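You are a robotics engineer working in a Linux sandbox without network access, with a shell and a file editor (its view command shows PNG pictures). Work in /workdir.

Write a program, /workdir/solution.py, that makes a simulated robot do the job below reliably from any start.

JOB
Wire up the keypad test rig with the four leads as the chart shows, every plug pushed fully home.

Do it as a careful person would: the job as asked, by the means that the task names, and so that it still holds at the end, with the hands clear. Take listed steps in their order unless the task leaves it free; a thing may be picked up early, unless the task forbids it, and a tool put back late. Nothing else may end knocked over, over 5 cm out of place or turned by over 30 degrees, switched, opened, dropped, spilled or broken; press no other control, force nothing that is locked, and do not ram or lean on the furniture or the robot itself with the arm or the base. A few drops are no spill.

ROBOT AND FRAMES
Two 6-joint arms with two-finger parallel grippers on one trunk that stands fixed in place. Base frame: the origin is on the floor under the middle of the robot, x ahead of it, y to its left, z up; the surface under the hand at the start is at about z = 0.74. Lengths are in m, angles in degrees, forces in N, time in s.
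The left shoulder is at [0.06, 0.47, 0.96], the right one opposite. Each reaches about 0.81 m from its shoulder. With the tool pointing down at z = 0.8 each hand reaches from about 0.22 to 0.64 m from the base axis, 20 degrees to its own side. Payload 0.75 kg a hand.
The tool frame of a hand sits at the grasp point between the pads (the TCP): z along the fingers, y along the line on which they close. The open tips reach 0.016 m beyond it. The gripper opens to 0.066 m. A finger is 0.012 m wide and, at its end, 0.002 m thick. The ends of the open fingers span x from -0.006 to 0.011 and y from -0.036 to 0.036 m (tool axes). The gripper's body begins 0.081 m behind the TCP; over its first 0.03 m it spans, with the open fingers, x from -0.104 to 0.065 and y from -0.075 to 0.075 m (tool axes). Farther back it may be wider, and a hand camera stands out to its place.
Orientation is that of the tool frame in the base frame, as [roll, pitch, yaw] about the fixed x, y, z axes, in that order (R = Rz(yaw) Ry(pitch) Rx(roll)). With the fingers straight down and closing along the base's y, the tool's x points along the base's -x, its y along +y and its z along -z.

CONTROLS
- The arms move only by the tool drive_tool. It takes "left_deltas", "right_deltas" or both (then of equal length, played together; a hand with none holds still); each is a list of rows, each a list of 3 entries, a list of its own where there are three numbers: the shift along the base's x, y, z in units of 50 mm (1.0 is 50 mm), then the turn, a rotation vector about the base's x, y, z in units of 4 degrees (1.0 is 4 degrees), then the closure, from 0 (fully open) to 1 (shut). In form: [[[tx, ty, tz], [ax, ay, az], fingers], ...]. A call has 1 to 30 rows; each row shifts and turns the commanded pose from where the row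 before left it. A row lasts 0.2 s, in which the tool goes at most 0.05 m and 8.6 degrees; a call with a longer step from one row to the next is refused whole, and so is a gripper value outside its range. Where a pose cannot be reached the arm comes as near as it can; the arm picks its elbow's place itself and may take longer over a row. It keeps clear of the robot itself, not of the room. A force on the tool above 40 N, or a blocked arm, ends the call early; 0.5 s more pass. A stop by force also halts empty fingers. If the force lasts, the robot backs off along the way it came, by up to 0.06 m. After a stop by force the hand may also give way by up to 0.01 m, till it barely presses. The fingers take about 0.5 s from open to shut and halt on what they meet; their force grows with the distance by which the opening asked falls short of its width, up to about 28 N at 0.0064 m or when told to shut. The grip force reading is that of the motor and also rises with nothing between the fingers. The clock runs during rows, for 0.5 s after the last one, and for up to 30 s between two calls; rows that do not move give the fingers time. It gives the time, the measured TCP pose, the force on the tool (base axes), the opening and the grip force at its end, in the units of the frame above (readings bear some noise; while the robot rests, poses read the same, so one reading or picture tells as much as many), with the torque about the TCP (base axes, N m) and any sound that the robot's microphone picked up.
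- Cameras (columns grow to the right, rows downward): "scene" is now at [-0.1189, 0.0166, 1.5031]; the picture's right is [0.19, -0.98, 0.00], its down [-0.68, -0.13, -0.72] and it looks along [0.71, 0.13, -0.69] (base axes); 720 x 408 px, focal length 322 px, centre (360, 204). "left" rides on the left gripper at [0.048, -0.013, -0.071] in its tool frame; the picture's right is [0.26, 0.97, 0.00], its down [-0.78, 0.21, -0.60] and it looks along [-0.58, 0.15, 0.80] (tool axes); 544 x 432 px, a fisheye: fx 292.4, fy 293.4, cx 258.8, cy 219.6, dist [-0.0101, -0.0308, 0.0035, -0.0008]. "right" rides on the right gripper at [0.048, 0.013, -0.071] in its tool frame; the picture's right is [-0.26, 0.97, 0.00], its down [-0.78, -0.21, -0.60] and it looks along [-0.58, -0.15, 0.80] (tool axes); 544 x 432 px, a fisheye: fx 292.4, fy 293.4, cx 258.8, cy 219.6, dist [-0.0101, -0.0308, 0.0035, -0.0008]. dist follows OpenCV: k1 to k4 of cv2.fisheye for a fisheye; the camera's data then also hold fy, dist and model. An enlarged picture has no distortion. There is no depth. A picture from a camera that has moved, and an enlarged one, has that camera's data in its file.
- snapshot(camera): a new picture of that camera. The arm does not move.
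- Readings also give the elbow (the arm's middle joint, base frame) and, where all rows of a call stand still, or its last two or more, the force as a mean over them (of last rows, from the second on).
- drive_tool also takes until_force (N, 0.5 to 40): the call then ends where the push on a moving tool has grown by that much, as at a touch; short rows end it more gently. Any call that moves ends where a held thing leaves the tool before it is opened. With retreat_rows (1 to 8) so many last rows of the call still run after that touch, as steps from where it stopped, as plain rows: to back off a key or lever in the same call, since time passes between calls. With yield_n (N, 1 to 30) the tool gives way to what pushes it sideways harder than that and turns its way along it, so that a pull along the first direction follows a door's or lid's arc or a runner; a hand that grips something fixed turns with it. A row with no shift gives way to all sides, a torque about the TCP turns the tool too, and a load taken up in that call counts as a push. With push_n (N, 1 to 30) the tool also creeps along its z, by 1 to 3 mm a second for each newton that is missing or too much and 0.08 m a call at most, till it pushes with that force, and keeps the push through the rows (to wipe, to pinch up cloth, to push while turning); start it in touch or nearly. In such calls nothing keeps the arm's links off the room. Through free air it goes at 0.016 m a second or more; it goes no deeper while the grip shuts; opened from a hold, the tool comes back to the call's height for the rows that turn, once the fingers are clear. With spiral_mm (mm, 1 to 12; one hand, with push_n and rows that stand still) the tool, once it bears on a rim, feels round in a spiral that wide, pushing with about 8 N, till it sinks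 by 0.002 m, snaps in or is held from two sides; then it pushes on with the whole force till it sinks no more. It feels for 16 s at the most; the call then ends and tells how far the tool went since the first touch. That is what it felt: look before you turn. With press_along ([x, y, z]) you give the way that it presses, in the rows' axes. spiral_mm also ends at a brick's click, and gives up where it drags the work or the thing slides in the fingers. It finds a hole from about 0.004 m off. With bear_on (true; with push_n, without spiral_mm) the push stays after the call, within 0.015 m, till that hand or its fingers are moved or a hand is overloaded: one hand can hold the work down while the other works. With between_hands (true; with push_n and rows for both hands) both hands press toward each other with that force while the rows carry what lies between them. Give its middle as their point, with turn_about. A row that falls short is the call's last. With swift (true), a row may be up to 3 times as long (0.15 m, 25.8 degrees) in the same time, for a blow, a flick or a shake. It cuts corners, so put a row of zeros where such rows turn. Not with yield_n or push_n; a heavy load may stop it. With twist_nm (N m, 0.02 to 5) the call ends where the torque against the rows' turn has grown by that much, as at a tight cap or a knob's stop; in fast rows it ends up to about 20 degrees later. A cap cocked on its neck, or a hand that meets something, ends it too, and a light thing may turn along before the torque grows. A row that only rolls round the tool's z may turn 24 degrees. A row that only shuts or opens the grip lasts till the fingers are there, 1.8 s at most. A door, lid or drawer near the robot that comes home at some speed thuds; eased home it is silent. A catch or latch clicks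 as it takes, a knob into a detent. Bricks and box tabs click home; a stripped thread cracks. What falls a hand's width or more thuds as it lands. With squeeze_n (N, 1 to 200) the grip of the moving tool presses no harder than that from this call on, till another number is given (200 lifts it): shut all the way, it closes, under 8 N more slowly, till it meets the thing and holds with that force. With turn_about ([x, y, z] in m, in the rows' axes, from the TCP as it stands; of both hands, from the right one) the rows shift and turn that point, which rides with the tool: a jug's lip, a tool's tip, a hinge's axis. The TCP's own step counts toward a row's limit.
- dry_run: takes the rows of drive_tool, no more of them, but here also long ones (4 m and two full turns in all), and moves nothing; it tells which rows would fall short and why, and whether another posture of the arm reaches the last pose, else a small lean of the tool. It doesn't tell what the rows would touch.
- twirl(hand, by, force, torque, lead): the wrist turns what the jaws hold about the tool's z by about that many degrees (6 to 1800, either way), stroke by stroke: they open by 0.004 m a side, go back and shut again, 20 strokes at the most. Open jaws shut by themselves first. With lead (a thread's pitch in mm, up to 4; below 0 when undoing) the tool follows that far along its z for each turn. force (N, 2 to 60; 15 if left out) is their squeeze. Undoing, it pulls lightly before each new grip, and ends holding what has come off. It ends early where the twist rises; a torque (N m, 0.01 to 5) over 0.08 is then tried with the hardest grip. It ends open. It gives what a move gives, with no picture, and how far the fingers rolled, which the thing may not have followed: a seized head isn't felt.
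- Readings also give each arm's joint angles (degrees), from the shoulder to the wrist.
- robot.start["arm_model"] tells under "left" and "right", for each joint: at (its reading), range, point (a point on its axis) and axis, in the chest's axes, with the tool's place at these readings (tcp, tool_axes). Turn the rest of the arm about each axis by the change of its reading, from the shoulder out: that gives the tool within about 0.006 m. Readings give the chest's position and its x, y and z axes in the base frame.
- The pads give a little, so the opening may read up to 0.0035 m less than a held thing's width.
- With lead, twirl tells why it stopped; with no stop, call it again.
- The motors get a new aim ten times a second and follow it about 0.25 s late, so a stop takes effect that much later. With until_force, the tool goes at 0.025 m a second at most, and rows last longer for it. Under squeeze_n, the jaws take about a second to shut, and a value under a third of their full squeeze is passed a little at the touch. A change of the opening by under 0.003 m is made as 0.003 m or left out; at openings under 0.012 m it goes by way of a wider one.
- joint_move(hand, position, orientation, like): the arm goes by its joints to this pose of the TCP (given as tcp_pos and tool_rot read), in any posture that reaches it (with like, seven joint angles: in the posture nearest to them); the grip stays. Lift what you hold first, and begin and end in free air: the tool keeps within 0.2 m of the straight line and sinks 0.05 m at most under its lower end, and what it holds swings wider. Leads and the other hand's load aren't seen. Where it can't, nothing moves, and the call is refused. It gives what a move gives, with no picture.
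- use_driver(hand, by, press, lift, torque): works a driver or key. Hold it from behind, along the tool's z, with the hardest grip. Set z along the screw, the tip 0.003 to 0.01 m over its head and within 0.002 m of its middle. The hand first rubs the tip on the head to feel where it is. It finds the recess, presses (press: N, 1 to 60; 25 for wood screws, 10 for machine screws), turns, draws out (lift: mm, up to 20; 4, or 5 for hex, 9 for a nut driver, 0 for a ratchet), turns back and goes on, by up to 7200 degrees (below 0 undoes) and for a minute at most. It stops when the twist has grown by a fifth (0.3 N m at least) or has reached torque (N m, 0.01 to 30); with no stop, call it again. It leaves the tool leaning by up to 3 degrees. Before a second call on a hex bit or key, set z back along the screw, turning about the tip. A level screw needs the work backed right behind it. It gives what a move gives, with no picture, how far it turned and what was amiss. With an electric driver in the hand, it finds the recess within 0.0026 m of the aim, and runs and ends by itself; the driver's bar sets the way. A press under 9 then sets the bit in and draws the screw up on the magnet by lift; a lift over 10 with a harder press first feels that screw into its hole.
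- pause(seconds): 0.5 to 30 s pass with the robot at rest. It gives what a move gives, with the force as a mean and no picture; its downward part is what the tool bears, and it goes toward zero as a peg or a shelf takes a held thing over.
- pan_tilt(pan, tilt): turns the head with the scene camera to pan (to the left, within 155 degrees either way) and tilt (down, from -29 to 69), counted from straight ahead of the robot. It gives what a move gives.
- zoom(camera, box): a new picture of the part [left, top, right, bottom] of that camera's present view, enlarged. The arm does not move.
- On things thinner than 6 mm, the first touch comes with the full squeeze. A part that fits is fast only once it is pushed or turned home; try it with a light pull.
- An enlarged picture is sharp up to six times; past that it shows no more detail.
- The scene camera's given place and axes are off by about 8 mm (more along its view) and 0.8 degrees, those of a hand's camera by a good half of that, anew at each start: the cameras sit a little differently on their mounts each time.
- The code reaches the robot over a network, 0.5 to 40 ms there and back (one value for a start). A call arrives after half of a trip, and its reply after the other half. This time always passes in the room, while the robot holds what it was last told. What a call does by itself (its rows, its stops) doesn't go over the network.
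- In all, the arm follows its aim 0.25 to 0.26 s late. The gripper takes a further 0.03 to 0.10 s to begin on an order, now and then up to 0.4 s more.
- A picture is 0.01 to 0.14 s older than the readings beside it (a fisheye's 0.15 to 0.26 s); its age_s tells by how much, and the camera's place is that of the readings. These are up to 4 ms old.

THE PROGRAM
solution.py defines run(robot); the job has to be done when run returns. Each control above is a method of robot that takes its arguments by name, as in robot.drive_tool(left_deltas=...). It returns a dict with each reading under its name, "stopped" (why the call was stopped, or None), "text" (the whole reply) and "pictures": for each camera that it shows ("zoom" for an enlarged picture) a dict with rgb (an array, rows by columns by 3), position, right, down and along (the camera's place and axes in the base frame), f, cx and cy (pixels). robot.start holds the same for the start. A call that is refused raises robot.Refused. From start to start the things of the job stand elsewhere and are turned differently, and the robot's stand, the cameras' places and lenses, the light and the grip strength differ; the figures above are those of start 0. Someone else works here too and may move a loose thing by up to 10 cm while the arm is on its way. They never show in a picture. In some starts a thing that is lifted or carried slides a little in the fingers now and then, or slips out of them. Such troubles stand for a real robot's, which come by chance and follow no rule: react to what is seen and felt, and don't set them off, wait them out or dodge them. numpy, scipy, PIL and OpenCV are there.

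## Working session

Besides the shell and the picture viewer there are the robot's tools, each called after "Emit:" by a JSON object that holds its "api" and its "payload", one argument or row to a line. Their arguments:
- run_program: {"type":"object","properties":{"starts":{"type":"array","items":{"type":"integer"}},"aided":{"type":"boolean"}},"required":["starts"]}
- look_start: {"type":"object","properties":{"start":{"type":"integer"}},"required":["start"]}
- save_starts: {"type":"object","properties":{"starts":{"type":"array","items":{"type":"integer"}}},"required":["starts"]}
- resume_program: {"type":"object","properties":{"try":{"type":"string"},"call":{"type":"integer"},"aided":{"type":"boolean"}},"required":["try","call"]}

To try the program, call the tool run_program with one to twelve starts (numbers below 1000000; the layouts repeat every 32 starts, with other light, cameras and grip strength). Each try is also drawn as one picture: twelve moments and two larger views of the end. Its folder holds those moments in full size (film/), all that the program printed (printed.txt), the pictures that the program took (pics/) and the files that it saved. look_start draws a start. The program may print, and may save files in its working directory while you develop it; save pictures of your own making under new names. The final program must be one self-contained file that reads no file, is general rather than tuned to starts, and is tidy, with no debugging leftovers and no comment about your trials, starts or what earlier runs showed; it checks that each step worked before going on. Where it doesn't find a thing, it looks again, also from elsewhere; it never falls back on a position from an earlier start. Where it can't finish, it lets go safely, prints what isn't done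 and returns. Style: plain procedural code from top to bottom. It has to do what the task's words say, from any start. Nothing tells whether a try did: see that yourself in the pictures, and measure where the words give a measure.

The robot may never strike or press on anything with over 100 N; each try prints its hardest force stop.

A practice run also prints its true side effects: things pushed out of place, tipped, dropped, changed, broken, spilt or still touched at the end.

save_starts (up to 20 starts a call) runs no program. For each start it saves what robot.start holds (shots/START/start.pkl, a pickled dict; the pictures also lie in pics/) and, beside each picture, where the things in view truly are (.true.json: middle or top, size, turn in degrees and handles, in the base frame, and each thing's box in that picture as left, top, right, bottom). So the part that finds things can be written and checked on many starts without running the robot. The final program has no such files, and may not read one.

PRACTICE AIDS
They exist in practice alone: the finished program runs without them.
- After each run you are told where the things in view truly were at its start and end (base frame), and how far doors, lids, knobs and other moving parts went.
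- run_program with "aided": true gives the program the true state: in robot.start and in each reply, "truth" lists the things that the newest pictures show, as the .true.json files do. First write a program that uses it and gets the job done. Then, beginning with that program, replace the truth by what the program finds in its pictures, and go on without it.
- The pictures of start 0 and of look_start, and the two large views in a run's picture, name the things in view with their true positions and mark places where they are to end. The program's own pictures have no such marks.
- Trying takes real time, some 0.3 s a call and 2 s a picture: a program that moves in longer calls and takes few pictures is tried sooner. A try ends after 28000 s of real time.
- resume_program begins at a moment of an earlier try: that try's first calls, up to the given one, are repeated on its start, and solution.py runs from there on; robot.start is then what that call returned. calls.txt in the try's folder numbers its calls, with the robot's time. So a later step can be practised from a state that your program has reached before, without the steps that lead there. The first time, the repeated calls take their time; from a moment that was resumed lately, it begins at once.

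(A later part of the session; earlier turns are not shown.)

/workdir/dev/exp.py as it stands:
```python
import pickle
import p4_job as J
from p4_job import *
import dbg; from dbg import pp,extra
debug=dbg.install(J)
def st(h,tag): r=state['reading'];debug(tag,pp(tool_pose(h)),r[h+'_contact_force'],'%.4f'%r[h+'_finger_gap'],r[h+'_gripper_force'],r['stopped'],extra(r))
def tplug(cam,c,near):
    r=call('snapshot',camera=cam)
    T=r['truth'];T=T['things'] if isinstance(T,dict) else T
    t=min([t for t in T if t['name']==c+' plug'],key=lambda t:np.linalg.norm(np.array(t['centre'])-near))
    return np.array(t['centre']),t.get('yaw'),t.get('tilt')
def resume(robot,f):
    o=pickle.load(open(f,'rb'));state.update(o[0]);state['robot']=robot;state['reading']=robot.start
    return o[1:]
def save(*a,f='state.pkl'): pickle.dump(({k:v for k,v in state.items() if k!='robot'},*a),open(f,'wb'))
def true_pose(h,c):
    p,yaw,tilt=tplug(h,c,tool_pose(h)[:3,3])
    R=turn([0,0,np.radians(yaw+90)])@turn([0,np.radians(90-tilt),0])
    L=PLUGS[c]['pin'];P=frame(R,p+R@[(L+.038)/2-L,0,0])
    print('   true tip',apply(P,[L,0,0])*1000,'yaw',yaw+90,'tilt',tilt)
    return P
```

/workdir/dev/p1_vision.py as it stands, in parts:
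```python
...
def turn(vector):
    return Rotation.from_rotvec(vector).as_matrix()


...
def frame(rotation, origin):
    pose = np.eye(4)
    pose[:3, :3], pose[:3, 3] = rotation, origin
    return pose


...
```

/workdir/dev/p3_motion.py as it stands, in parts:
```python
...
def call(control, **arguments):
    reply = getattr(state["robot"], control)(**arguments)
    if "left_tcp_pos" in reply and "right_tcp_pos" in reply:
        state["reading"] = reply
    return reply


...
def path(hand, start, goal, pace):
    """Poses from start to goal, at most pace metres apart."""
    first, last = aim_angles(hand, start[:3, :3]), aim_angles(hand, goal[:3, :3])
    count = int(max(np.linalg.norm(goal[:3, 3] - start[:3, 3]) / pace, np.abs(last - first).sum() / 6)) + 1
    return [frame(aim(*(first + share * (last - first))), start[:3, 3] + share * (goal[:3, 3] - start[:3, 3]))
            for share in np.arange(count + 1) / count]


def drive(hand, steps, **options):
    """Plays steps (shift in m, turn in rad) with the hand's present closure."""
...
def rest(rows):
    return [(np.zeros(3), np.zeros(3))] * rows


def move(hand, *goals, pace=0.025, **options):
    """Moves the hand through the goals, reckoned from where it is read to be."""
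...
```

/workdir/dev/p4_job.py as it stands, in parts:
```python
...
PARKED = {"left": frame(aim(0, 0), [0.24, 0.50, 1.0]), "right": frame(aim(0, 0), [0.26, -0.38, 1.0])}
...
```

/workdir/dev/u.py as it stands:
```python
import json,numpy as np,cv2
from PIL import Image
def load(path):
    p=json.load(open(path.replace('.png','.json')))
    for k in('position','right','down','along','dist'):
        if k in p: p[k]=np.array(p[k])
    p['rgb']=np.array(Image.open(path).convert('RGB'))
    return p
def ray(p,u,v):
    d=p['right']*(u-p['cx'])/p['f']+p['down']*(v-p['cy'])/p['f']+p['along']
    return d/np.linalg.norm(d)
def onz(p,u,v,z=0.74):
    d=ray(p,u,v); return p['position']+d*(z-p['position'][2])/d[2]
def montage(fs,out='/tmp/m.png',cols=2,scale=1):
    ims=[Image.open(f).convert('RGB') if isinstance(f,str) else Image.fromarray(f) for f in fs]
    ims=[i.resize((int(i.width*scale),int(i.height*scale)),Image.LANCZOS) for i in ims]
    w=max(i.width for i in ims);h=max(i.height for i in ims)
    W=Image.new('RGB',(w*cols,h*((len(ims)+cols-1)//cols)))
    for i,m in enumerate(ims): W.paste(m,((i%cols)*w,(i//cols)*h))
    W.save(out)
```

Emit:
{"api": "resume_program", "payload": {
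  "try": "013_start0",
  "call": 40,
  "aided": true
}}

```text
start 0: the program ran to its end; ended at 214 s after 78 calls; force stops 0; side effects: tr blue lead a is still touched; picture: runs/015_start0/film.png
truly, at the start (base frame, m): red lead middle [0.485, 0.048, 0.743]; red plug middle [0.476, 0.23, 0.746], turned 3.0 degrees; red plug middle [0.493, -0.133, 0.746], turned -177.0 degrees; yellow lead middle [0.424, 0.209, 0.743]; yellow plug middle [0.448, 0.446, 0.746], turned -6.0 degrees; yellow plug middle [0.4, -0.028, 0.746], turned 175.0 degrees; green lead middle [0.333, 0.155, 0.743]; green plug middle [0.33, 0.394, 0.746], turned 1.0 degrees; green plug middle [0.336, -0.084, 0.746], turned -179.0 degrees; blue lead middle [0.388, 0.122, 0.742]; blue plug middle [0.386, 0.395, 0.746], turned 0.0 degrees; blue plug middle [0.39, -0.151, 0.746], turned -179.0 degrees
truly, at the end (base frame, m): red lead middle [0.485, 0.048, 0.743]; red plug middle [0.476, 0.23, 0.746], turned 3.0 degrees; red plug middle [0.493, -0.133, 0.746], turned -177.0 degrees; yellow lead middle [0.416, 0.208, 0.743]; yellow plug middle [0.443, 0.443, 0.746], turned -17.0 degrees; yellow plug middle [0.4, -0.028, 0.746], turned 175.0 degrees; green lead middle [0.333, 0.155, 0.743]; green plug middle [0.33, 0.394, 0.746], turned 1.0 degrees; green plug middle [0.336, -0.084, 0.746], turned -179.0 degrees; blue lead middle [0.404, 0.186, 0.75]; blue plug middle [0.511, 0.391, 0.817], turned -91.0 degrees; blue plug middle [0.387, -0.076, 0.746], turned -171.0 degrees; top frame middle [0.46, -0.442, 0.761], turned -90.0 degrees; green membrane middle [0.46, -0.53, 0.757], turned -90.0 degrees; parts rest middle [0.46, -0.53, 0.748], turned -90.0 degrees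; blue dome sheet middle [0.46, -0.618, 0.759], turned -90.0 degrees
 read tip [ 11.77   4.7  -16.73]
   true tip [527.52 393.   785.97] yaw 0.0 tilt 118
== offset 4 3
  read tip [-23.63   3.85   6.42]
  read tip [-12.67   3.79   3.02]
  read tip [-6.69  4.24  3.09]
  read tip [-4.68  3.97  2.24]
   true tip [511.63 396.   802.51] yaw 0.0 tilt 122
 147.1  push [503.2 386.2 797.7] mm [179.6  27.  175.2] deg [-15.2, 1.9, 4.4] 0.0150 28.00 None []
  read tip [ 8.44  4.67 -2.21]
   true tip [524.85 394.62 798.13] yaw -1.0 tilt 121
 162.7  spiral 15.6 [513.5 385.6 792.5] mm [179.2  22.7 175.4] deg [-0.6, -0.5, -0.7] 0.0150 27.70 stopped in row 3 (left hand): it sank and bears again, or is held from two sides; the commanded pose is now the measured one ['the left tool went since the first touch: [0.0102, -0.0016, -0.0047]', 'stopped in row 3 (left hand): it sank and bears again, or is held from two sides; the commanded pose is now the measured one']
  read tip [ 17.67   5.02 -10.06]
   true tip [522.89 393.76 800.39] yaw -1.0 tilt 147
== offset -4 -3
  read tip [-24.7   -6.88   0.99]
  read tip [-11.83  -5.98  -3.79]
  read tip [-7.13 -3.95 -2.45]
  read tip [-4.19 -2.73 -4.2 ]
   true tip [498.97 390.   803.52] yaw 0.0 tilt 152
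 173.9  push [514.3 378.6 792.1] mm [179.7  27.  175.7] deg [-18.7, 2.7, 6.4] 0.0150 27.60 None []
  read tip [19.87 -1.97 -8.07]
   true tip [522.36 388.   800.3 ] yaw 0.0 tilt 151
 183.5  spiral 9.6 [515.9 379.  790. ] mm [178.7  23.4 175.5] deg [-1.4, 0.6, 0.4] 0.0150 28.40 stopped in row 3 (left hand): it sank and bears again, or is held from two sides; the commanded pose is now the measured one ['the left tool went since the first touch: [0.0016, -0.0004, -0.0019]', 'stopped in row 3 (left hand): it sank and bears again, or is held from two sides; the commanded pose is now the measured one']
  read tip [ 20.6   -1.14 -12.22]
   true tip [522.58 387.   798.72] yaw 0.0 tilt 153
== offset 0 0
  read tip [-25.46  -3.53   2.08]
  read tip [-11.73  -0.2    1.62]
  read tip [-7.83  1.04 -1.01]
  read tip [-3.74 -0.22  0.08]
   true tip [496.55 392.   808.64] yaw 0.0 tilt 158
 195.1  push [515.6 380.8 796.4] mm [179.9  27.  175.8] deg [-19.2, 2.7, 8.3] 0.0150 27.90 None []
  read tip [21.13  0.29 -3.8 ]
   true tip [520.96 390.   805.47] yaw 0.0 tilt 157
 211.8  spiral 16.7 [517.3 381.4 802.4] mm [178.3  21.3 175.8] deg [-17.5, -2.2, -15.9] 0.0150 27.60 None ['the left tool went since the first touch: [0.0012, -0.0015, 0.0056]']
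  read tip [21.6  1.7 -1. ]
   true tip [522.18 388.   810.92] yaw 0.0 tilt 154
```

```bash
cd /workdir; cut -c1-250 runs/015_start0/printed.txt | head -64
```

```text
   true tip [516.5 395.  785. ] yaw 0.0 tilt 90
== offset 2.5 0
  read tip [-25.91   3.17   0.62]
  read tip [-9.46 -0.86  4.7 ]
  read tip [-8.58  1.86 -1.63]
  read tip [-4.7   2.43  0.16]
   true tip [521.5 394.  786. ] yaw 0.0 tilt 90
  46.9  push [496.9 383.8 798. ] mm [-179.9   27.3  176. ] deg [-21.2, 2.0, 11.3] 0.0150 28.10 None []
  read tip [ 2.37  2.12 -1.61]
   true tip [527.5  393.   785.45] yaw 0.0 tilt 91
  50.1  spiral 3.2 [502.1 383.9 798.2] mm [180.   26.4 175.8] deg [-1.9, -1.1, -0.4] 0.0150 28.00 stopped in row 3 (left hand): it sank and bears again, or is held from two sides; the commanded pose is now the measured one ['the left tool went since 
  read tip [ 7.38  2.48 -2.04]
   true tip [532.5 393.  785. ] yaw 0.0 tilt 90
== offset -2.5 0
  read tip [-23.38  -5.32   4.73]
  read tip [-12.41  -2.56  -0.3 ]
  read tip [-8.12 -2.96 -0.87]
  read tip [-4.   -2.8   0.13]
   true tip [521.5  389.   786.45] yaw 0.0 tilt 91
  61.3  push [494.1 379.8 794.7] mm [179.7  26.5 175.6] deg [-16.9, 3.0, 6.1] 0.0150 27.80 None []
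  read tip [-0.4  -2.11 -5.3 ]
   true tip [525.5 389.  781. ] yaw 0.0 tilt 90
  78.2  spiral 16.9 [498.2 382.7 797.6] mm [177.9  20.1 174.8] deg [-38.9, 7.5, -5.1] 0.0150 27.80 None ['the left tool went since the first touch: [0.0032, 0.0004, 0.0035]']
  read tip [ 2.04  1.4  -6.01]
   true tip [525.4  389.56 787.22] yaw -1.0 tilt 95
== offset 0 4
  read tip [-22.62  -0.09   8.4 ]
  read tip [-11.94  -0.01   4.04]
  read tip [-7.48 -0.75  3.51]
  read tip [-3.55  0.17  3.61]
   true tip [519.94 391.56 795.3 ] yaw -1.0 tilt 102
  89.6  push [496.8 382.4 797. ] mm [179.5  26.3 175.1] deg [-17.9, 2.8, 7.6] 0.0150 28.50 None []
  read tip [ 2.14  0.46 -3.17]
   true tip [524.84 390.57 790.74] yaw -1.0 tilt 103
 106.4  spiral 16.8 [501.2 385.7 800.3] mm [177.1  20.8 174. ] deg [-27.3, 2.7, -5.1] 0.0150 27.80 None ['the left tool went since the first touch: [0.0035, 0.0012, 0.0032]']
  read tip [ 5.11  4.49 -2.98]
   true tip [525.25 392.58 795.88] yaw -1.0 tilt 108
== offset 0 -4
  read tip [-24.72   0.39  -1.03]
  read tip [-11.75  -3.1   -3.72]
  read tip [-7.85 -2.26 -4.02]
  read tip [-4.01  0.03 -4.13]
   true tip [516.11 392.   793.78] yaw 0.0 tilt 115
 118.3  push [501.6 383.8 789.4] mm [179.7  26.3 175.6] deg [-16.0, 1.7, 1.1] 0.0150 28.30 None []
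  read tip [  6.66   2.35 -10.88]
   true tip [526.3  393.   787.37] yaw 0.0 tilt 114
 135.6  spiral 17.3 [508.  384.4 786.4] mm [176.1  21.3 175.2] deg [-38.9, 7.5, 3.0] 0.0150 28.00 None ['the left tool went since the first touch: [0.0031, -0.0005, -0.0019]']
  read tip [ 11.77   4.7  -16.73]
   true tip [527.52 393.   785.97] yaw 0.0 tilt 118
== offset 4 3
  read tip [-23.63   3.85   6.42]
  read tip [-12.67   3.79   3.02]
  read tip [-6.69  4.24  3.09]
  read tip [-4.68  3.97  2.24]
   true tip [511.63 396.   802.51] yaw 0.0 tilt 122
 147.1  push [503.2 386.2 797.7] mm [179.6  27.  175.2] deg [-15.2, 1.9, 4.4] 0.0150 28.00 None []
  read tip [ 8.44  4.67 -2.21]
   true tip [524.85 394.62 798.13] yaw -1.0 tilt 121
 162.7  spiral 15.6 [513.5 385.6 792.5] mm [179.2  22.7 175.4] deg [-0.6, -0.5, -0.7] 0.0150 27.70 stopped in row 3 (left hand): it sank and bears again, or is held from two sides; the commanded pose is now the measured one ['the left tool went since
  read tip [ 17.67   5.02 -10.06]
   true tip [522.89 393.76 800.39] yaw -1.0 tilt 147
== offset -4 -3
  read tip [-24.7   -6.88   0.99]
  read tip [-11.83  -5.98  -3.79]
```

```bash
cd /workdir; cat > solution.py <<'E'
import sys; sys.path.insert(0,'/workdir/dev')
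from exp import *
def run(robot):
    state.update(robot=robot,reading=robot.start,closure={'left':0.7,'right':0.7})
    log=[]
    keep=lambda r:{k:v for k,v in r.items() if k not in('pictures','text')}
    for h,p in (('left',[.44,.30,.90]),('right',[.44,-.11,.90])):
        move(h,frame(aim(0,25),p))
        log.append((h,None,keep(state['reading'])))
        for ax in range(6):
            for s in [1]*7+[-1]*10+[1]*3:
                d=np.zeros(6);d[ax]=s*(.004 if ax<3 else np.radians(1.2))
                drive(h,[(d[:3],d[3:])]+rest(2));log.append((h,d,keep(state['reading'])))
        move(h,PARKED[h])
    pickle.dump((robot.start['arm_model'],log),open('log.pkl','wb'))
E
```

```text
(no output)
```

Emit:
{"api": "run_program", "payload": {
  "starts": [0,3]
}}

```text
start 0: the program ran to its end; ended at 279 s after 244 calls; force stops 0; side effects: none; picture: runs/016_start0/film.png
truly, at the start (base frame, m): red lead middle [0.485, 0.048, 0.743]; red plug middle [0.476, 0.23, 0.746], turned 3.0 degrees; red plug middle [0.493, -0.133, 0.746], turned -177.0 degrees; yellow lead middle [0.424, 0.209, 0.743]; yellow plug middle [0.448, 0.446, 0.746], turned -6.0 degrees; yellow plug middle [0.4, -0.028, 0.746], turned 175.0 degrees; green lead middle [0.333, 0.155, 0.743]; green plug middle [0.33, 0.394, 0.746], turned 1.0 degrees; green plug middle [0.336, -0.084, 0.746], turned -179.0 degrees; blue lead middle [0.388, 0.122, 0.742]; blue plug middle [0.386, 0.395, 0.746], turned 0.0 degrees; blue plug middle [0.39, -0.151, 0.746], turned -179.0 degrees
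truly, at the end (base frame, m): red lead middle [0.485, 0.048, 0.743]; red plug middle [0.476, 0.23, 0.746], turned 3.0 degrees; red plug middle [0.493, -0.133, 0.746], turned -177.0 degrees; yellow lead middle [0.424, 0.209, 0.743]; yellow plug middle [0.448, 0.446, 0.746], turned -6.0 degrees; yellow plug middle [0.4, -0.028, 0.746], turned 175.0 degrees; green lead middle [0.333, 0.155, 0.743]; green plug middle [0.33, 0.394, 0.746], turned 1.0 degrees; green plug middle [0.336, -0.084, 0.746], turned -179.0 degrees; blue lead middle [0.388, 0.122, 0.742]; blue plug middle [0.386, 0.395, 0.746], turned 0.0 degrees; blue plug middle [0.39, -0.151, 0.746], turned -179.0 degrees; top frame middle [0.46, -0.442, 0.761], turned -90.0 degrees; green membrane middle [0.46, -0.53, 0.757], turned -90.0 degrees; parts rest middle [0.46, -0.53, 0.748], turned -90.0 degrees; blue dome sheet middle [0.46, -0.618, 0.759], turned -90.0 degrees

start 3: the program ran to its end; ended at 286 s after 244 calls; force stops 0; side effects: none; picture: runs/016_start3/film.png
truly, at the start (base frame, m): red lead middle [0.402, 0.269, 0.743]; red plug middle [0.395, 0.45, 0.746], turned 5.0 degrees; red plug middle [0.414, 0.088, 0.746], turned -170.0 degrees; yellow lead middle [0.422, 0.134, 0.743]; yellow plug middle [0.436, 0.372, 0.746], turned -4.0 degrees; yellow plug middle [0.41, -0.104, 0.746], turned 177.0 degrees; green lead middle [0.375, 0.142, 0.743]; green plug middle [0.372, 0.381, 0.746], turned 1.0 degrees; green plug middle [0.378, -0.097, 0.746], turned -179.0 degrees; blue lead middle [0.262, 0.185, 0.742]; blue plug middle [0.261, 0.459, 0.746], turned 0.0 degrees; blue plug middle [0.263, -0.088, 0.746], turned -180.0 degrees
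truly, at the end (base frame, m): red lead middle [0.402, 0.269, 0.743]; red plug middle [0.395, 0.45, 0.746], turned 5.0 degrees; red plug middle [0.414, 0.088, 0.746], turned -170.0 degrees; yellow lead middle [0.422, 0.134, 0.743]; yellow plug middle [0.436, 0.372, 0.746], turned -4.0 degrees; yellow plug middle [0.41, -0.104, 0.746], turned 177.0 degrees; green lead middle [0.375, 0.142, 0.743]; green plug middle [0.372, 0.381, 0.746], turned 1.0 degrees; green plug middle [0.378, -0.097, 0.746], turned -179.0 degrees; blue lead middle [0.262, 0.185, 0.742]; blue plug middle [0.261, 0.459, 0.746], turned 0.0 degrees; blue plug middle [0.263, -0.088, 0.746], turned -180.0 degrees; top frame middle [0.41, -0.342, 0.761], turned -90.0 degrees; green membrane middle [0.41, -0.43, 0.757], turned -90.0 degrees; parts rest middle [0.41, -0.43, 0.748], turned -90.0 degrees; blue dome sheet middle [0.41, -0.518, 0.759], turned -90.0 degrees
```

```bash
cd /workdir/dev; python -c "import matplotlib; print(matplotlib.__version__)"; cat > t.py <<'E'
from p4_job import *
import pickle,kin
np.set_printoptions(precision=2,suppress=True,linewidth=200)
import matplotlib;matplotlib.use('Agg');import matplotlib.pyplot as plt
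fig,A=plt.subplots(8,6,figsize=(20,18))
row=0
for s in (0,3):
  model,log=pickle.load(open('../runs/016_start%d/log.pkl'%s,'rb'))
  kin.S['arm_model']=model
  for h in('left','right'):
    L=[l for l in log if l[0]==h]
    E=[];Tau=[];Q=[];FK=[]
    for _,d,r in L:
        q=np.array(r[h+'_joint angles']);P,T,ax,pt=kin.fk(h,q,True)
        if d is None: C=[P.copy(),T.copy()]
        else: C=[C[0]+d[:3],turn(d[3:])@C[1]]
        qc,ok=kin.ik(h,*C,q0=q)
        Jm=np.r_[np.cross(ax,P-pt).T,ax.T]
        E.append((qc-q)[kin.IDX]);Q.append(q[kin.IDX]);Tau.append(-Jm.T@np.r_[r[h+'_contact_force'],r[h+'_moment']]);FK.append(P-r[h+'_tcp_pos'])
    E,Tau,Q=map(np.array,(E,Tau,Q))
    print(s,h,'fk-read',np.mean(FK,0)*1000,np.std(FK,0)*1000,Q[0])
    for i in range(6):
        k=np.polyfit(np.radians(E[:,i]),Tau[:,i],1);res=Tau[:,i]-np.polyval(k,np.radians(E[:,i]))
        print('  j%d K %.1f tau0 %.2f res %.3f  tau range %.2f %.2f  e range %.2f'%(i,*k,res.std(),Tau[:,i].min(),Tau[:,i].max(),np.ptp(E[:,i])))
        A[row,i].plot(Q[:,i]+E[:,i],E[:,i],'.-');A[row+1,i].plot(E[:,i],Tau[:,i],'.')
    row+=2
plt.tight_layout();plt.savefig('/tmp/m.png',dpi=80)
E
python t.py
```

```text
Traceback (most recent call last):
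  File "<string>", line 1, in <module>
    import matplotlib; print(matplotlib.__version__)
    ^^^^^^^^^^^^^^^^^
ModuleNotFoundError: No module named 'matplotlib'
Traceback (most recent call last):
  File "/workdir/dev/t.py", line 4, in <module>
    import matplotlib;matplotlib.use('Agg');import matplotlib.pyplot as plt
    ^^^^^^^^^^^^^^^^^
ModuleNotFoundError: No module named 'matplotlib'
```

```bash
cd /workdir/dev; cat >> u.py <<'E'
def plot(series,size=(320,200),line=True,title=''):
    im=np.full((size[1],size[0],3),255,np.uint8)
    X=np.concatenate([s[0] for s in series]);Y=np.concatenate([s[1] for s in series])
    f=lambda x,y:(int(30+(x-X.min())/(np.ptp(X)+1e-9)*(size[0]-40)),int(size[1]-20-(y-Y.min())/(np.ptp(Y)+1e-9)*(size[1]-40)))
    for (x,y),c in zip(series,[(0,0,200),(200,0,0),(0,150,0),(150,0,150)]*3):
        P=[f(a,b) for a,b in zip(x,y)]
        for p in P: cv2.circle(im,p,2,c,-1)
        if line: cv2.polylines(im,[np.array(P)],False,c,1)
    cv2.putText(im,'%s y %.2f..%.2f'%(title,Y.min(),Y.max()),(2,12),0,.42,(0,0,0),1);cv2.putText(im,'x %.2f..%.2f'%(X.min(),X.max()),(60,size[1]-4),0,.42,(0,0,0),1)
    return im
E
python - <<'E'
s=open('t.py').read()
s=s.replace("import matplotlib;matplotlib.use('Agg');import matplotlib.pyplot as plt\nfig,A=plt.subplots(8,6,figsize=(20,18))","from u import plot,montage\nims=[]")
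s=s.replace("A[row,i].plot(Q[:,i]+E[:,i],E[:,i],'.-');A[row+1,i].plot(E[:,i],Tau[:,i],'.')","ims.append(plot([(Q[:,i]+E[:,i],E[:,i])],title='%d %s j%d'%(s,h,i)))")
s=s.replace("plt.tight_layout();plt.savefig('/tmp/m.png',dpi=80)","montage(ims,cols=6)")
open('t.py','w').write(s)
E
python t.py
```

```text
0 left fk-read [-0.03 -0.03 -0.02] [0.23 0.23 0.28] [ 30.1   5.9 118.2 -20.9  35.1  44.6]
  j0 K 85.9 tau0 -0.52 res 0.441  tau range -1.37 1.04  e range 0.99
  j1 K 29.1 tau0 -0.07 res 0.820  tau range -2.68 2.01  e range 1.40
  j2 K 293.5 tau0 2.34 res 0.697  tau range -3.85 3.31  e range 1.50
  j3 K -12.9 tau0 -0.03 res 0.216  tau range -0.50 0.46  e range 1.60
  j4 K -234.4 tau0 0.51 res 1.078  tau range -1.87 1.79  e range 0.95
  j5 K 5.3 tau0 0.00 res 0.045  tau range -0.12 0.13  e range 2.07
0 right fk-read [ 0.03 -0.01 -0.02] [0.24 0.27 0.34] [ 50.5  25.8  86.9 -23.   52.2  61.4]
  j0 K 90.4 tau0 -0.37 res 0.691  tau range -1.48 1.66  e range 0.88
  j1 K 11.7 tau0 -0.33 res 1.062  tau range -2.92 2.41  e range 1.67
  j2 K 356.4 tau0 2.05 res 1.064  tau range -4.15 3.84  e range 1.61
  j3 K -15.3 tau0 0.02 res 0.284  tau range -0.67 0.49  e range 0.87
  j4 K -249.5 tau0 0.57 res 1.687  tau range -2.43 2.63  e range 1.10
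  j5 K 10.3 tau0 0.06 res 0.068  tau range -0.20 0.19  e range 1.61
3 left fk-read [-0.01  0.04  0.06] [0.21 0.24 0.27] [ 30.3   6.4 117.9 -21.3  35.4  44.9]
  j0 K 82.8 tau0 -0.48 res 0.429  tau range -1.34 1.40  e range 0.97
  j1 K 43.2 tau0 -0.08 res 0.793  tau range -2.76 2.04  e range 1.53
  j2 K 298.9 tau0 3.62 res 0.765  tau range -3.51 3.16  e range 1.51
  j3 K -17.6 tau0 0.04 res 0.186  tau range -0.44 0.38  e range 1.40
  j4 K -108.4 tau0 0.81 res 1.162  tau range -1.68 1.77  e range 1.08
  j5 K 3.7 tau0 0.02 res 0.036  tau range -0.15 0.08  e range 2.14
3 right fk-read [-0.01 -0.03 -0.03] [0.25 0.23 0.34] [ 50.3  27.1  87.2 -23.2  51.9  61.7]
  j0 K 98.1 tau0 -0.07 res 0.687  tau range -1.88 1.43  e range 0.98
  j1 K 13.6 tau0 -0.70 res 1.123  tau range -3.26 2.72  e range 2.01
  j2 K 313.0 tau0 0.75 res 1.319  tau range -4.36 4.02  e range 1.92
  j3 K -18.3 tau0 0.05 res 0.273  tau range -0.58 0.54  e range 1.05
  j4 K -179.4 tau0 -0.62 res 1.731  tau range -2.59 2.81  e range 1.35
  j5 K 8.4 tau0 0.06 res 0.068  tau range -0.18 0.18  e range 1.24
```

View /tmp/m.png

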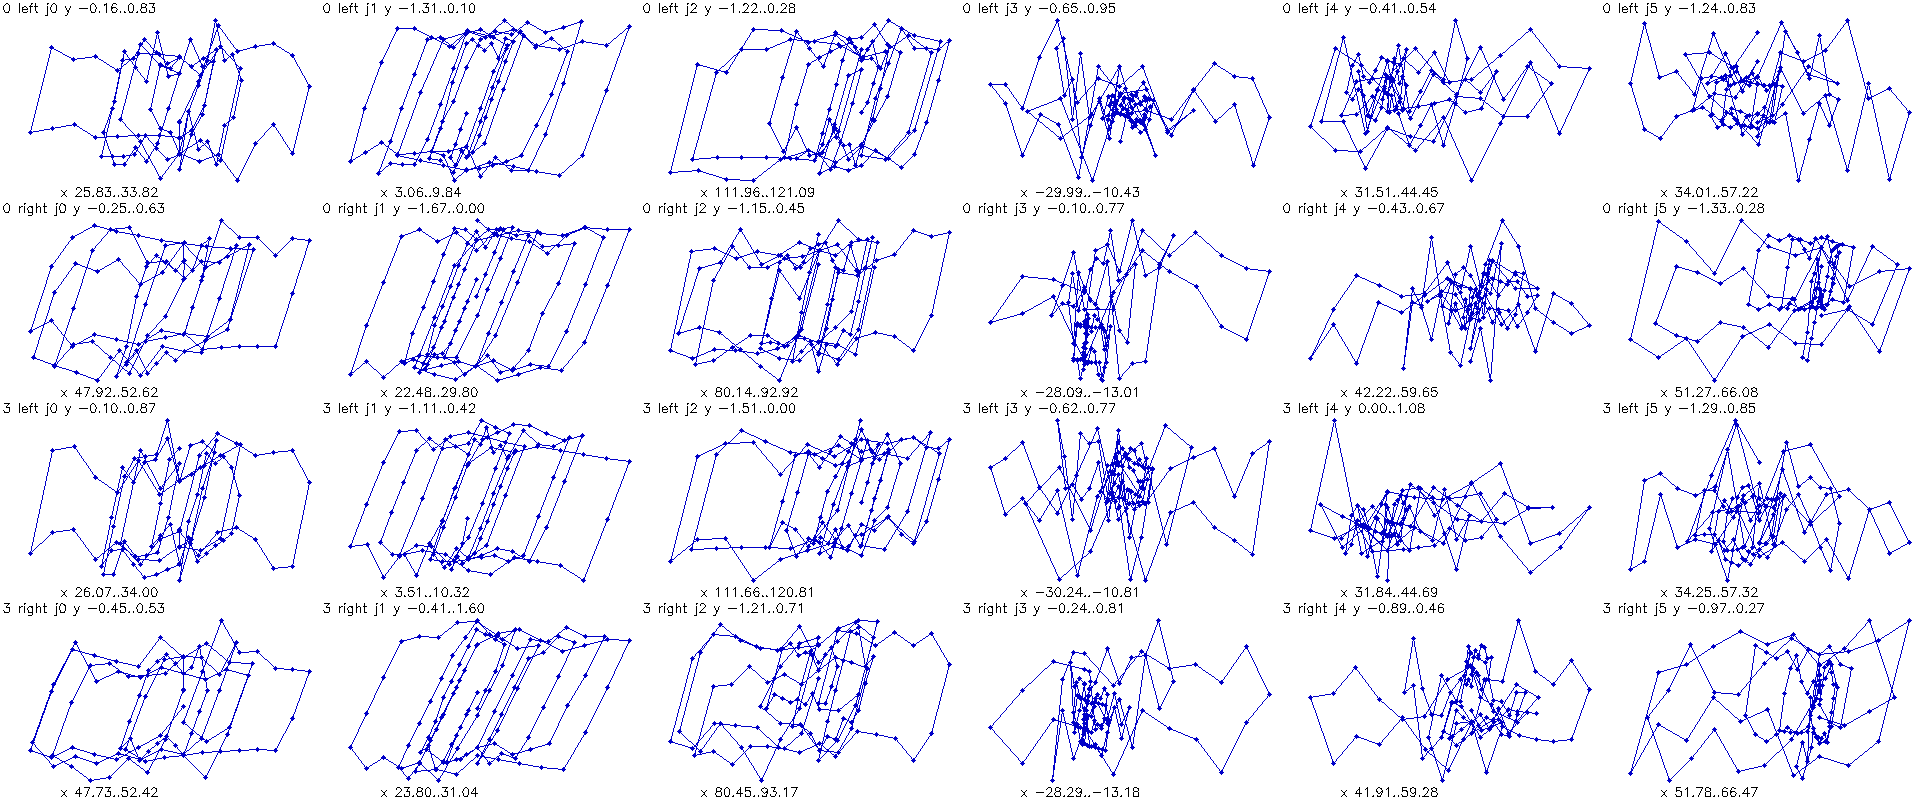

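```bash
cd /workdir; cat > solution.py <<'E'
import sys; sys.path.insert(0,'/workdir/dev')
from exp import *
def run(robot):
    rig,held=resume(robot,'/workdir/runs/013_start0/state.pkl')
    h='left';c='blue';log=[]
    keep=lambda r:{k:v for k,v in r.items() if k not in('pictures','text')}
    log.append((h,None,keep(state['reading'])))
    for ax,amp,n in ((0,.003,7),(1,.003,6),(1,-.003,6),(2,.003,5),(2,-.003,5),(4,-.008,6)):
        for s in [1]*n+[-1]*n:
            d=np.zeros(6);d[ax]=s*amp
            drive(h,[(d[:3],d[3:])]+rest(3));log.append((h,d,keep(state['reading'])))
            if state['reading']['stopped']: print(state['reading']['stopped'])
    pickle.dump(log,open('log.pkl','wb'))
    true_pose(h,c)
    for i in range(6):
        drive(h,[([-.004,0,0],[0,0,0])]+rest(3));st(h,'pull');true_pose(h,c)
E
```

```text
(no output)
```

Emit:
{"api": "resume_program", "payload": {
  "try": "014_start0",
  "call": 55,
  "aided": true
}}

```text
start 0: the program ran to its end; ended at 150 s after 83 calls; force stops 2, the hardest at 40 N; side effects: tr blue lead a is still touched; picture: runs/017_start0/film.png
truly, at the start (base frame, m): red lead middle [0.485, 0.048, 0.743]; red plug middle [0.476, 0.23, 0.746], turned 3.0 degrees; red plug middle [0.493, -0.133, 0.746], turned -177.0 degrees; yellow lead middle [0.424, 0.209, 0.743]; yellow plug middle [0.448, 0.446, 0.746], turned -6.0 degrees; yellow plug middle [0.4, -0.028, 0.746], turned 175.0 degrees; green lead middle [0.333, 0.155, 0.743]; green plug middle [0.33, 0.394, 0.746], turned 1.0 degrees; green plug middle [0.336, -0.084, 0.746], turned -179.0 degrees; blue lead middle [0.388, 0.122, 0.742]; blue plug middle [0.386, 0.395, 0.746], turned 0.0 degrees; blue plug middle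 [0.39, -0.151, 0.746], turned -179.0 degrees
truly, at the end (base frame, m): red lead middle [0.485, 0.048, 0.743]; red plug middle [0.476, 0.23, 0.746], turned 3.0 degrees; red plug middle [0.493, -0.133, 0.746], turned -177.0 degrees; yellow lead middle [0.424, 0.209, 0.743]; yellow plug middle [0.448, 0.446, 0.746], turned -6.0 degrees; yellow plug middle [0.4, -0.028, 0.746], turned 175.0 degrees; green lead middle [0.333, 0.155, 0.743]; green plug middle [0.33, 0.394, 0.746], turned 1.0 degrees; green plug middle [0.336, -0.084, 0.746], turned -179.0 degrees; blue lead middle [0.376, 0.198, 0.748]; blue plug middle [0.469, 0.396, 0.78], turned -91.0 degrees; blue plug middle [0.386, -0.07, 0.746], turned -174.0 degrees; top frame middle [0.46, -0.442, 0.761], turned -90.0 degrees; green membrane middle [0.46, -0.53, 0.757], turned -90.0 degrees; parts rest middle [0.46, -0.53, 0.748], turned -90.0 degrees; blue dome sheet middle [0.46, -0.618, 0.759], turned -90.0 degrees
stopped in row 2 (left hand): the force on the tool passed its limit at 40 N (the readings are from after the stop); the commanded pose is now the measured one
   true tip [513.48 392.56 780.89] yaw -1.0 tilt 92
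 143.6  pull [485.3 385.7 791.5] mm [178.7  21.4 175.2] deg [5.4, -0.6, -4.5] 0.0150 28.30 None ['stops so far: 2, the hardest at 40 N']
   true tip [513.48 393.56 779.89] yaw -1.0 tilt 92
 144.9  pull [482.4 386.5 790.9] mm [178.7  21.4 175.3] deg [9.2, -1.3, -5.4] 0.0150 27.90 None ['stops so far: 2, the hardest at 40 N']
   true tip [510.48 394.56 779.89] yaw -1.0 tilt 92
 146.2  pull [478.8 387.5 791. ] mm [178.7  21.4 175.5] deg [10.4, -0.6, -4.8] 0.0150 28.00 None ['stops so far: 2, the hardest at 40 N']
   true tip [506.48 395.56 779.89] yaw -1.0 tilt 92
 147.6  pull [475.2 388.  791.7] mm [178.7  21.4 175.6] deg [9.7, -0.8, -5.0] 0.0150 28.20 None ['stops so far: 2, the hardest at 40 N']
   true tip [502.48 395.56 780.89] yaw -1.0 tilt 92
 148.9  pull [470.9 387.6 792.1] mm [178.7  21.4 175.5] deg [10.3, 1.1, -5.4] 0.0150 28.40 None ['stops so far: 2, the hardest at 40 N']
   true tip [498.48 395.56 780.89] yaw -1.0 tilt 92
 150.2  pull [467.2 387.4 792.4] mm [178.7  21.6 175.5] deg [9.9, -0.1, -5.3] 0.0150 27.80 None ['stops so far: 2, the hardest at 40 N']
   true tip [494.48 395.56 780.89] yaw -1.0 tilt 92
```

```bash
cd /workdir/dev; cat > t.py <<'E'
from p4_job import *
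import pickle,kin
np.set_printoptions(precision=2,suppress=True,linewidth=220)
L=pickle.load(open('../runs/017_start0/log.pkl','rb'));h='left'
for k,(_,d,r) in enumerate(L[:40]):
    q=np.array(r[h+'_joint angles']);P,T,ax,pt=kin.fk(h,q,True)
    if d is None or r['stopped']: C=[P.copy(),T.copy()]
    else: C=[C[0]+d[:3],turn(d[3:])@C[1]]
    qc,ok=kin.ik(h,*C,q0=q)
    Jm=np.r_[np.cross(ax,P-pt).T,ax.T];F=np.array(r[h+'_contact_force'])
    print(k,np.array(r[h+'_tcp_pos'])*1000,F,np.array(r[h+'_moment']),'e',(qc-q)[kin.IDX],'tau',-Jm[:3].T@F,bool(r['stopped']))
E
python t.py
```

```text
0 [508.7 384.6 797.7] [ 3.  -0.5  2.9] [0.06 0.23 0.  ] e [0. 0. 0. 0. 0. 0.] tau [0.03 1.82 2.04 0.07 0.76 0.  ] True
1 [508.6 384.5 797.7] [-8.   0.9  3.1] [ 0.   -0.09 -0.07] e [-0.09  0.47 -0.7   0.33  0.31 -0.52] tau [-0.28  0.12 -2.42 -0.1  -1.16 -0.  ] False
2 [508.7 384.6 797.8] [-15.4   2.    6. ] [-0.01 -0.12  0.02] e [-0.19  0.73 -1.21  0.28  0.22 -0.66] tau [-0.42  0.23 -4.68 -0.19 -2.28 -0.  ] False
3 [509.1 384.9 797.7] [-22.4   3.1  11.2] [ 0.   -0.23  0.07] e [-0.19  1.   -1.52  0.2  -0.26 -0.68] tau [-0.5   1.45 -6.14 -0.24 -3.18 -0.  ] False
4 [509.4 385.1 796.8] [-26.7   3.3  14.9] [-0.02 -0.15  0.07] e [-0.28  1.07 -1.73  0.22 -0.63 -0.7 ] tau [-0.77  2.43 -6.86 -0.3  -3.69 -0.  ] False
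5 [509.9 385.5 795.7] [-29.8   4.5  15. ] [ 0.01 -0.11  0.08] e [-0.38  1.14 -1.95  0.23 -0.8  -0.7 ] tau [-0.5   1.94 -8.18 -0.31 -4.33 -0.  ] False
6 [510.3 385.8 794.7] [-33.9   3.9  17. ] [ 0.1  -0.07  0.1 ] e [-0.37  1.24 -2.31  0.11 -1.06 -0.57] tau [-1.09  2.17 -9.25 -0.42 -4.91 -0.  ] False
7 [510.2 385.4 794.5] [ 0.9 -0.3  3. ] [0.06 0.15 0.  ] e [0. 0. 0. 0. 0. 0.] tau [-0.06  1.53  1.2   0.03  0.38  0.  ] True
8 [509.9 385.3 794.5] [ 8.8 -1.6 -0.1] [0.15 0.33 0.  ] e [ 0.09 -0.27  0.61 -0.06 -0.02  0.25] tau [0.03 1.43 3.63 0.11 1.62 0.  ] False
9 [509.6 385.1 794.6] [12.7 -1.8 -3.3] [ 0.12  0.25 -0.01] e [ 0.19 -0.45  0.83 -0.03  0.45  0.22] tau [0.27 0.6  4.33 0.17 2.07 0.  ] False
10 [509.  384.9 794.9] [18.4 -2.4 -7. ] [ 0.08  0.23 -0.02] e [ 0.29 -0.62  1.04  0.08  0.83  0.31] tau [ 0.48 -0.15  5.66  0.23  2.8   0.  ] False
11 [508.  384.9 795.5] [20.3 -3.2 -7.6] [ 0.03  0.11 -0.06] e [ 0.29 -0.69  1.25  0.18  0.92  0.1 ] tau [ 0.29 -0.09  6.33  0.22  3.13  0.  ] False
12 [501.5 385.6 795.8] [12.3 -1.2 -4.6] [-0.03 -0.21 -0.1 ] e [ 0.29 -0.35  0.75 -0.01  0.6   0.3 ] tau [ 0.51 -0.05  3.82  0.18  1.85 -0.  ] False
13 [494.2 386.6 792.9] [ 6.5 -0.6 -2.5] [-0.01 -0.1  -0.08] e [ 0.2  -0.41  0.34  0.17  0.19 -0.07] tau [ 0.28 -0.02  2.03  0.1   0.98 -0.  ] False
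14 [490.6 387.1 791. ] [ 8.3 -1.1 -4.6] [0.04 0.11 0.  ] e [ 0.31 -0.67  0.44  0.06  0.08  0.04] tau [ 0.21 -0.61  2.29  0.1   1.19  0.  ] False
15 [489.5 387.2 790.8] [ 7.8 -2.8 -6.2] [0.07 0.11 0.09] e [-0.15 -0.65  0.4   0.16  0.04 -0.35] tau [-0.56 -1.32  1.83 -0.03  1.14  0.  ] False
16 [489.2 389.6 790.2] [ 9.3 -3.7 -6. ] [0.01 0.09 0.1 ] e [-0.21 -0.73  0.35  0.19  0.11 -0.48] tau [-0.84 -0.94  2.58 -0.05  1.48  0.  ] False
17 [489.8 392.6 790.9] [ 7.9 -4.3 -5.4] [0.   0.05 0.07] e [-0.17 -0.71  0.4   0.05 -0.02 -0.25] tau [-1.24 -0.89  2.21 -0.12  1.32  0.  ] False
18 [489.7 395.7 791.3] [ 8.8 -2.5 -4.7] [-0.02 -0.02  0.08] e [-0.24 -0.58  0.34 -0.08  0.06 -0.22] tau [-0.41 -0.51  2.6   0.01  1.39  0.  ] False
19 [489.  398.7 790.9] [ 8.8 -3.3 -5.6] [0.03 0.06 0.08] e [-0.2  -0.66  0.27 -0.01  0.04 -0.19] tau [-0.79 -0.86  2.44 -0.05  1.38  0.  ] False
20 [489.1 401.4 790.9] [ 8.5 -3.2 -6.5] [0.   0.   0.08] e [-0.17 -0.62  0.3  -0.13  0.12 -0.19] tau [-0.79 -1.31  2.07 -0.07  1.26  0.  ] False
21 [489.2 401.8 790.9] [ 7.4 -0.8 -3.7] [ 0.02  0.1  -0.04] e [ 0.29 -0.56  0.07 -0.08  0.23  0.27] tau [ 0.16 -0.35  2.16  0.07  1.1   0.  ] False
22 [488.6 399.6 791.1] [ 4.   1.5 -2.7] [-0.05 -0.12 -0.09] e [ 0.36 -0.39 -0.06 -0.15  0.25  0.25] tau [ 0.92 -0.56  0.83  0.15  0.41 -0.  ] False
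23 [488.1 396.8 791.1] [ 2.2  0.6 -3.9] [-0.02 -0.1  -0.04] e [ 0.32 -0.31 -0.1  -0.11  0.28  0.31] tau [ 0.42 -1.35 -0.16  0.05  0.07 -0.  ] False
24 [487.4 393.8 790.9] [-1.1  0.8 -3. ] [-0.05 -0.1  -0.06] e [ 0.29 -0.24 -0.25  0.03  0.31  0.08] tau [ 0.26 -1.51 -1.3  -0.   -0.45 -0.  ] False
25 [486.4 391.8 791.1] [-4.5  2.5 -1.2] [-0.06 -0.1  -0.05] e [ 0.45 -0.16 -0.4  -0.1   0.14  0.3 ] tau [ 0.71 -1.35 -2.38  0.03 -1.05 -0.  ] False
26 [487.  388.3 791.7] [-0.1  1.9 -2.2] [ 0.07  0.12 -0.02] e [ 0.31 -0.08 -0.46  0.34  0.48 -0.33] tau [ 0.8  -1.04 -0.79  0.09 -0.32 -0.  ] False
27 [486.9 385.8 791.8] [-2.9  2.4 -2.1] [-0.08 -0.1  -0.06] e [ 0.47  0.01 -0.62  0.23  0.52 -0.03] tau [ 0.78 -1.48 -1.96  0.04 -0.83 -0.  ] False
28 [487.  382.7 792.4] [-5.4  2.1 -0.6] [-0.04 -0.11 -0.09] e [ 0.43  0.1  -0.69  0.42  0.67 -0.22] tau [ 0.43 -1.22 -2.56 -0.03 -1.12 -0.  ] False
29 [487.  379.9 792.7] [-5.8  3.3  0. ] [-0.07 -0.1  -0.08] e [ 0.38  0.19 -0.66  0.42  0.62 -0.23] tau [ 0.88 -1.07 -2.69  0.03 -1.26 -0.  ] False
30 [486.8 376.5 793.3] [-6.2  2.6 -0.1] [-0.07 -0.08 -0.09] e [ 0.33  0.28 -0.74  0.53  0.67 -0.44] tau [ 0.53 -1.15 -2.8  -0.03 -1.26 -0.  ] False
31 [487.4 374.  794. ] [-7.5  3.   1.1] [-0.05 -0.11 -0.1 ] e [ 0.48  0.38 -0.73  0.46  0.63 -0.29] tau [ 0.56 -0.85 -3.05 -0.03 -1.43 -0.  ] False
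32 [487.5 370.7 794.6] [-7.   3.2  2.3] [-0.06 -0.07 -0.09] e [ 0.43  0.38 -0.82  0.6   0.69 -0.43] tau [ 0.67 -0.25 -2.56 -0.   -1.29 -0.  ] False
33 [487.6 370.5 794.7] [-5.   0.3  0.4] [-0.02 -0.08  0.06] e [-0.01  0.28 -0.53  0.74  0.53 -0.96] tau [-0.37 -0.64 -1.93 -0.13 -0.81  0.  ] False
34 [488.1 372.4 794.5] [-4.2  0.   0.2] [0.04 0.07 0.08] e [-0.17  0.19 -0.35  0.61  0.37 -0.92] tau [-0.41 -0.58 -1.64 -0.12 -0.67  0.  ] False
35 [489.3 374.8 794.7] [ 0.4 -2.  -0.4] [0.08 0.12 0.1 ] e [-0.22  0.09 -0.17  0.7   0.52 -0.9 ] tau [-0.82 -0.03  0.27 -0.11  0.23  0.  ] False
36 [489.8 377.5 794.9] [ 2.6 -2.3 -0.8] [0.04 0.1  0.07] e [-0.17  0.1   0.01  0.6   0.47 -0.89] tau [-0.75  0.16  1.07 -0.07  0.58  0.  ] False
37 [491.  381.2 795. ] [ 3.7 -2.3 -1. ] [0.05 0.15 0.07] e [-0.13  0.01  0.08  0.51  0.52 -0.7 ] tau [-0.66  0.24  1.46 -0.04  0.75  0.  ] False
38 [491.6 383.4 794.8] [ 4.7 -3.  -1.4] [0.08 0.13 0.05] e [-0.18 -0.07  0.24  0.52  0.48 -0.81] tau [-0.89  0.25  1.82 -0.07  0.94  0.  ] False
39 [490.2 383.4 794.4] [ 6.2 -2.8 -4.7] [-0.05 -0.11  0.04] e [-0.18 -0.52  0.1   0.44  0.65 -0.84] tau [-0.67 -0.95  1.54 -0.05  0.96  0.  ] False
```

```bash
cd /workdir/dev; cat > t.py <<'E'
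import json,glob,numpy as np
for s in range(16):
    T={}
    for f in glob.glob('../shots/%d/pics/*.true.json'%s):
        for t in json.load(open(f))['things']:
            if t['name'].endswith('plug'): T[(t['name'],t['centre'][1])]=t
            if t['name'].startswith('wiring'): ch=t['centre']
    print('%2d'%s,ch[:2],' | '.join('%s %s'%(c[0],' '.join('(%.2f %5.2f %4d)'%(*t['centre'][:2],t['yaw']) for k,t in sorted(T.items(),reverse=True) if k[0].startswith(c))) for c in('red','yellow','green','blue')))
E
python t.py; python -c "
from u import *
import glob
montage([np.array(Image.open('../shots/%d/pics/000_scene.png'%s).convert('RGB'))[100:380,150:620] for s in range(16)],cols=4)"
```

```text
Traceback (most recent call last):
  File "/workdir/dev/t.py", line 8, in <module>
    print('%2d'%s,ch[:2],' | '.join('%s %s'%(c[0],' '.join('(%.2f %5.2f %4d)'%(*t['centre'][:2],t['yaw']) for k,t in sorted(T.items(),reverse=True) if k[0].startswith(c))) for c in('red','yellow','green','blue')))
                  ^^
NameError: name 'ch' is not defined. Did you mean: 'chr'?
```

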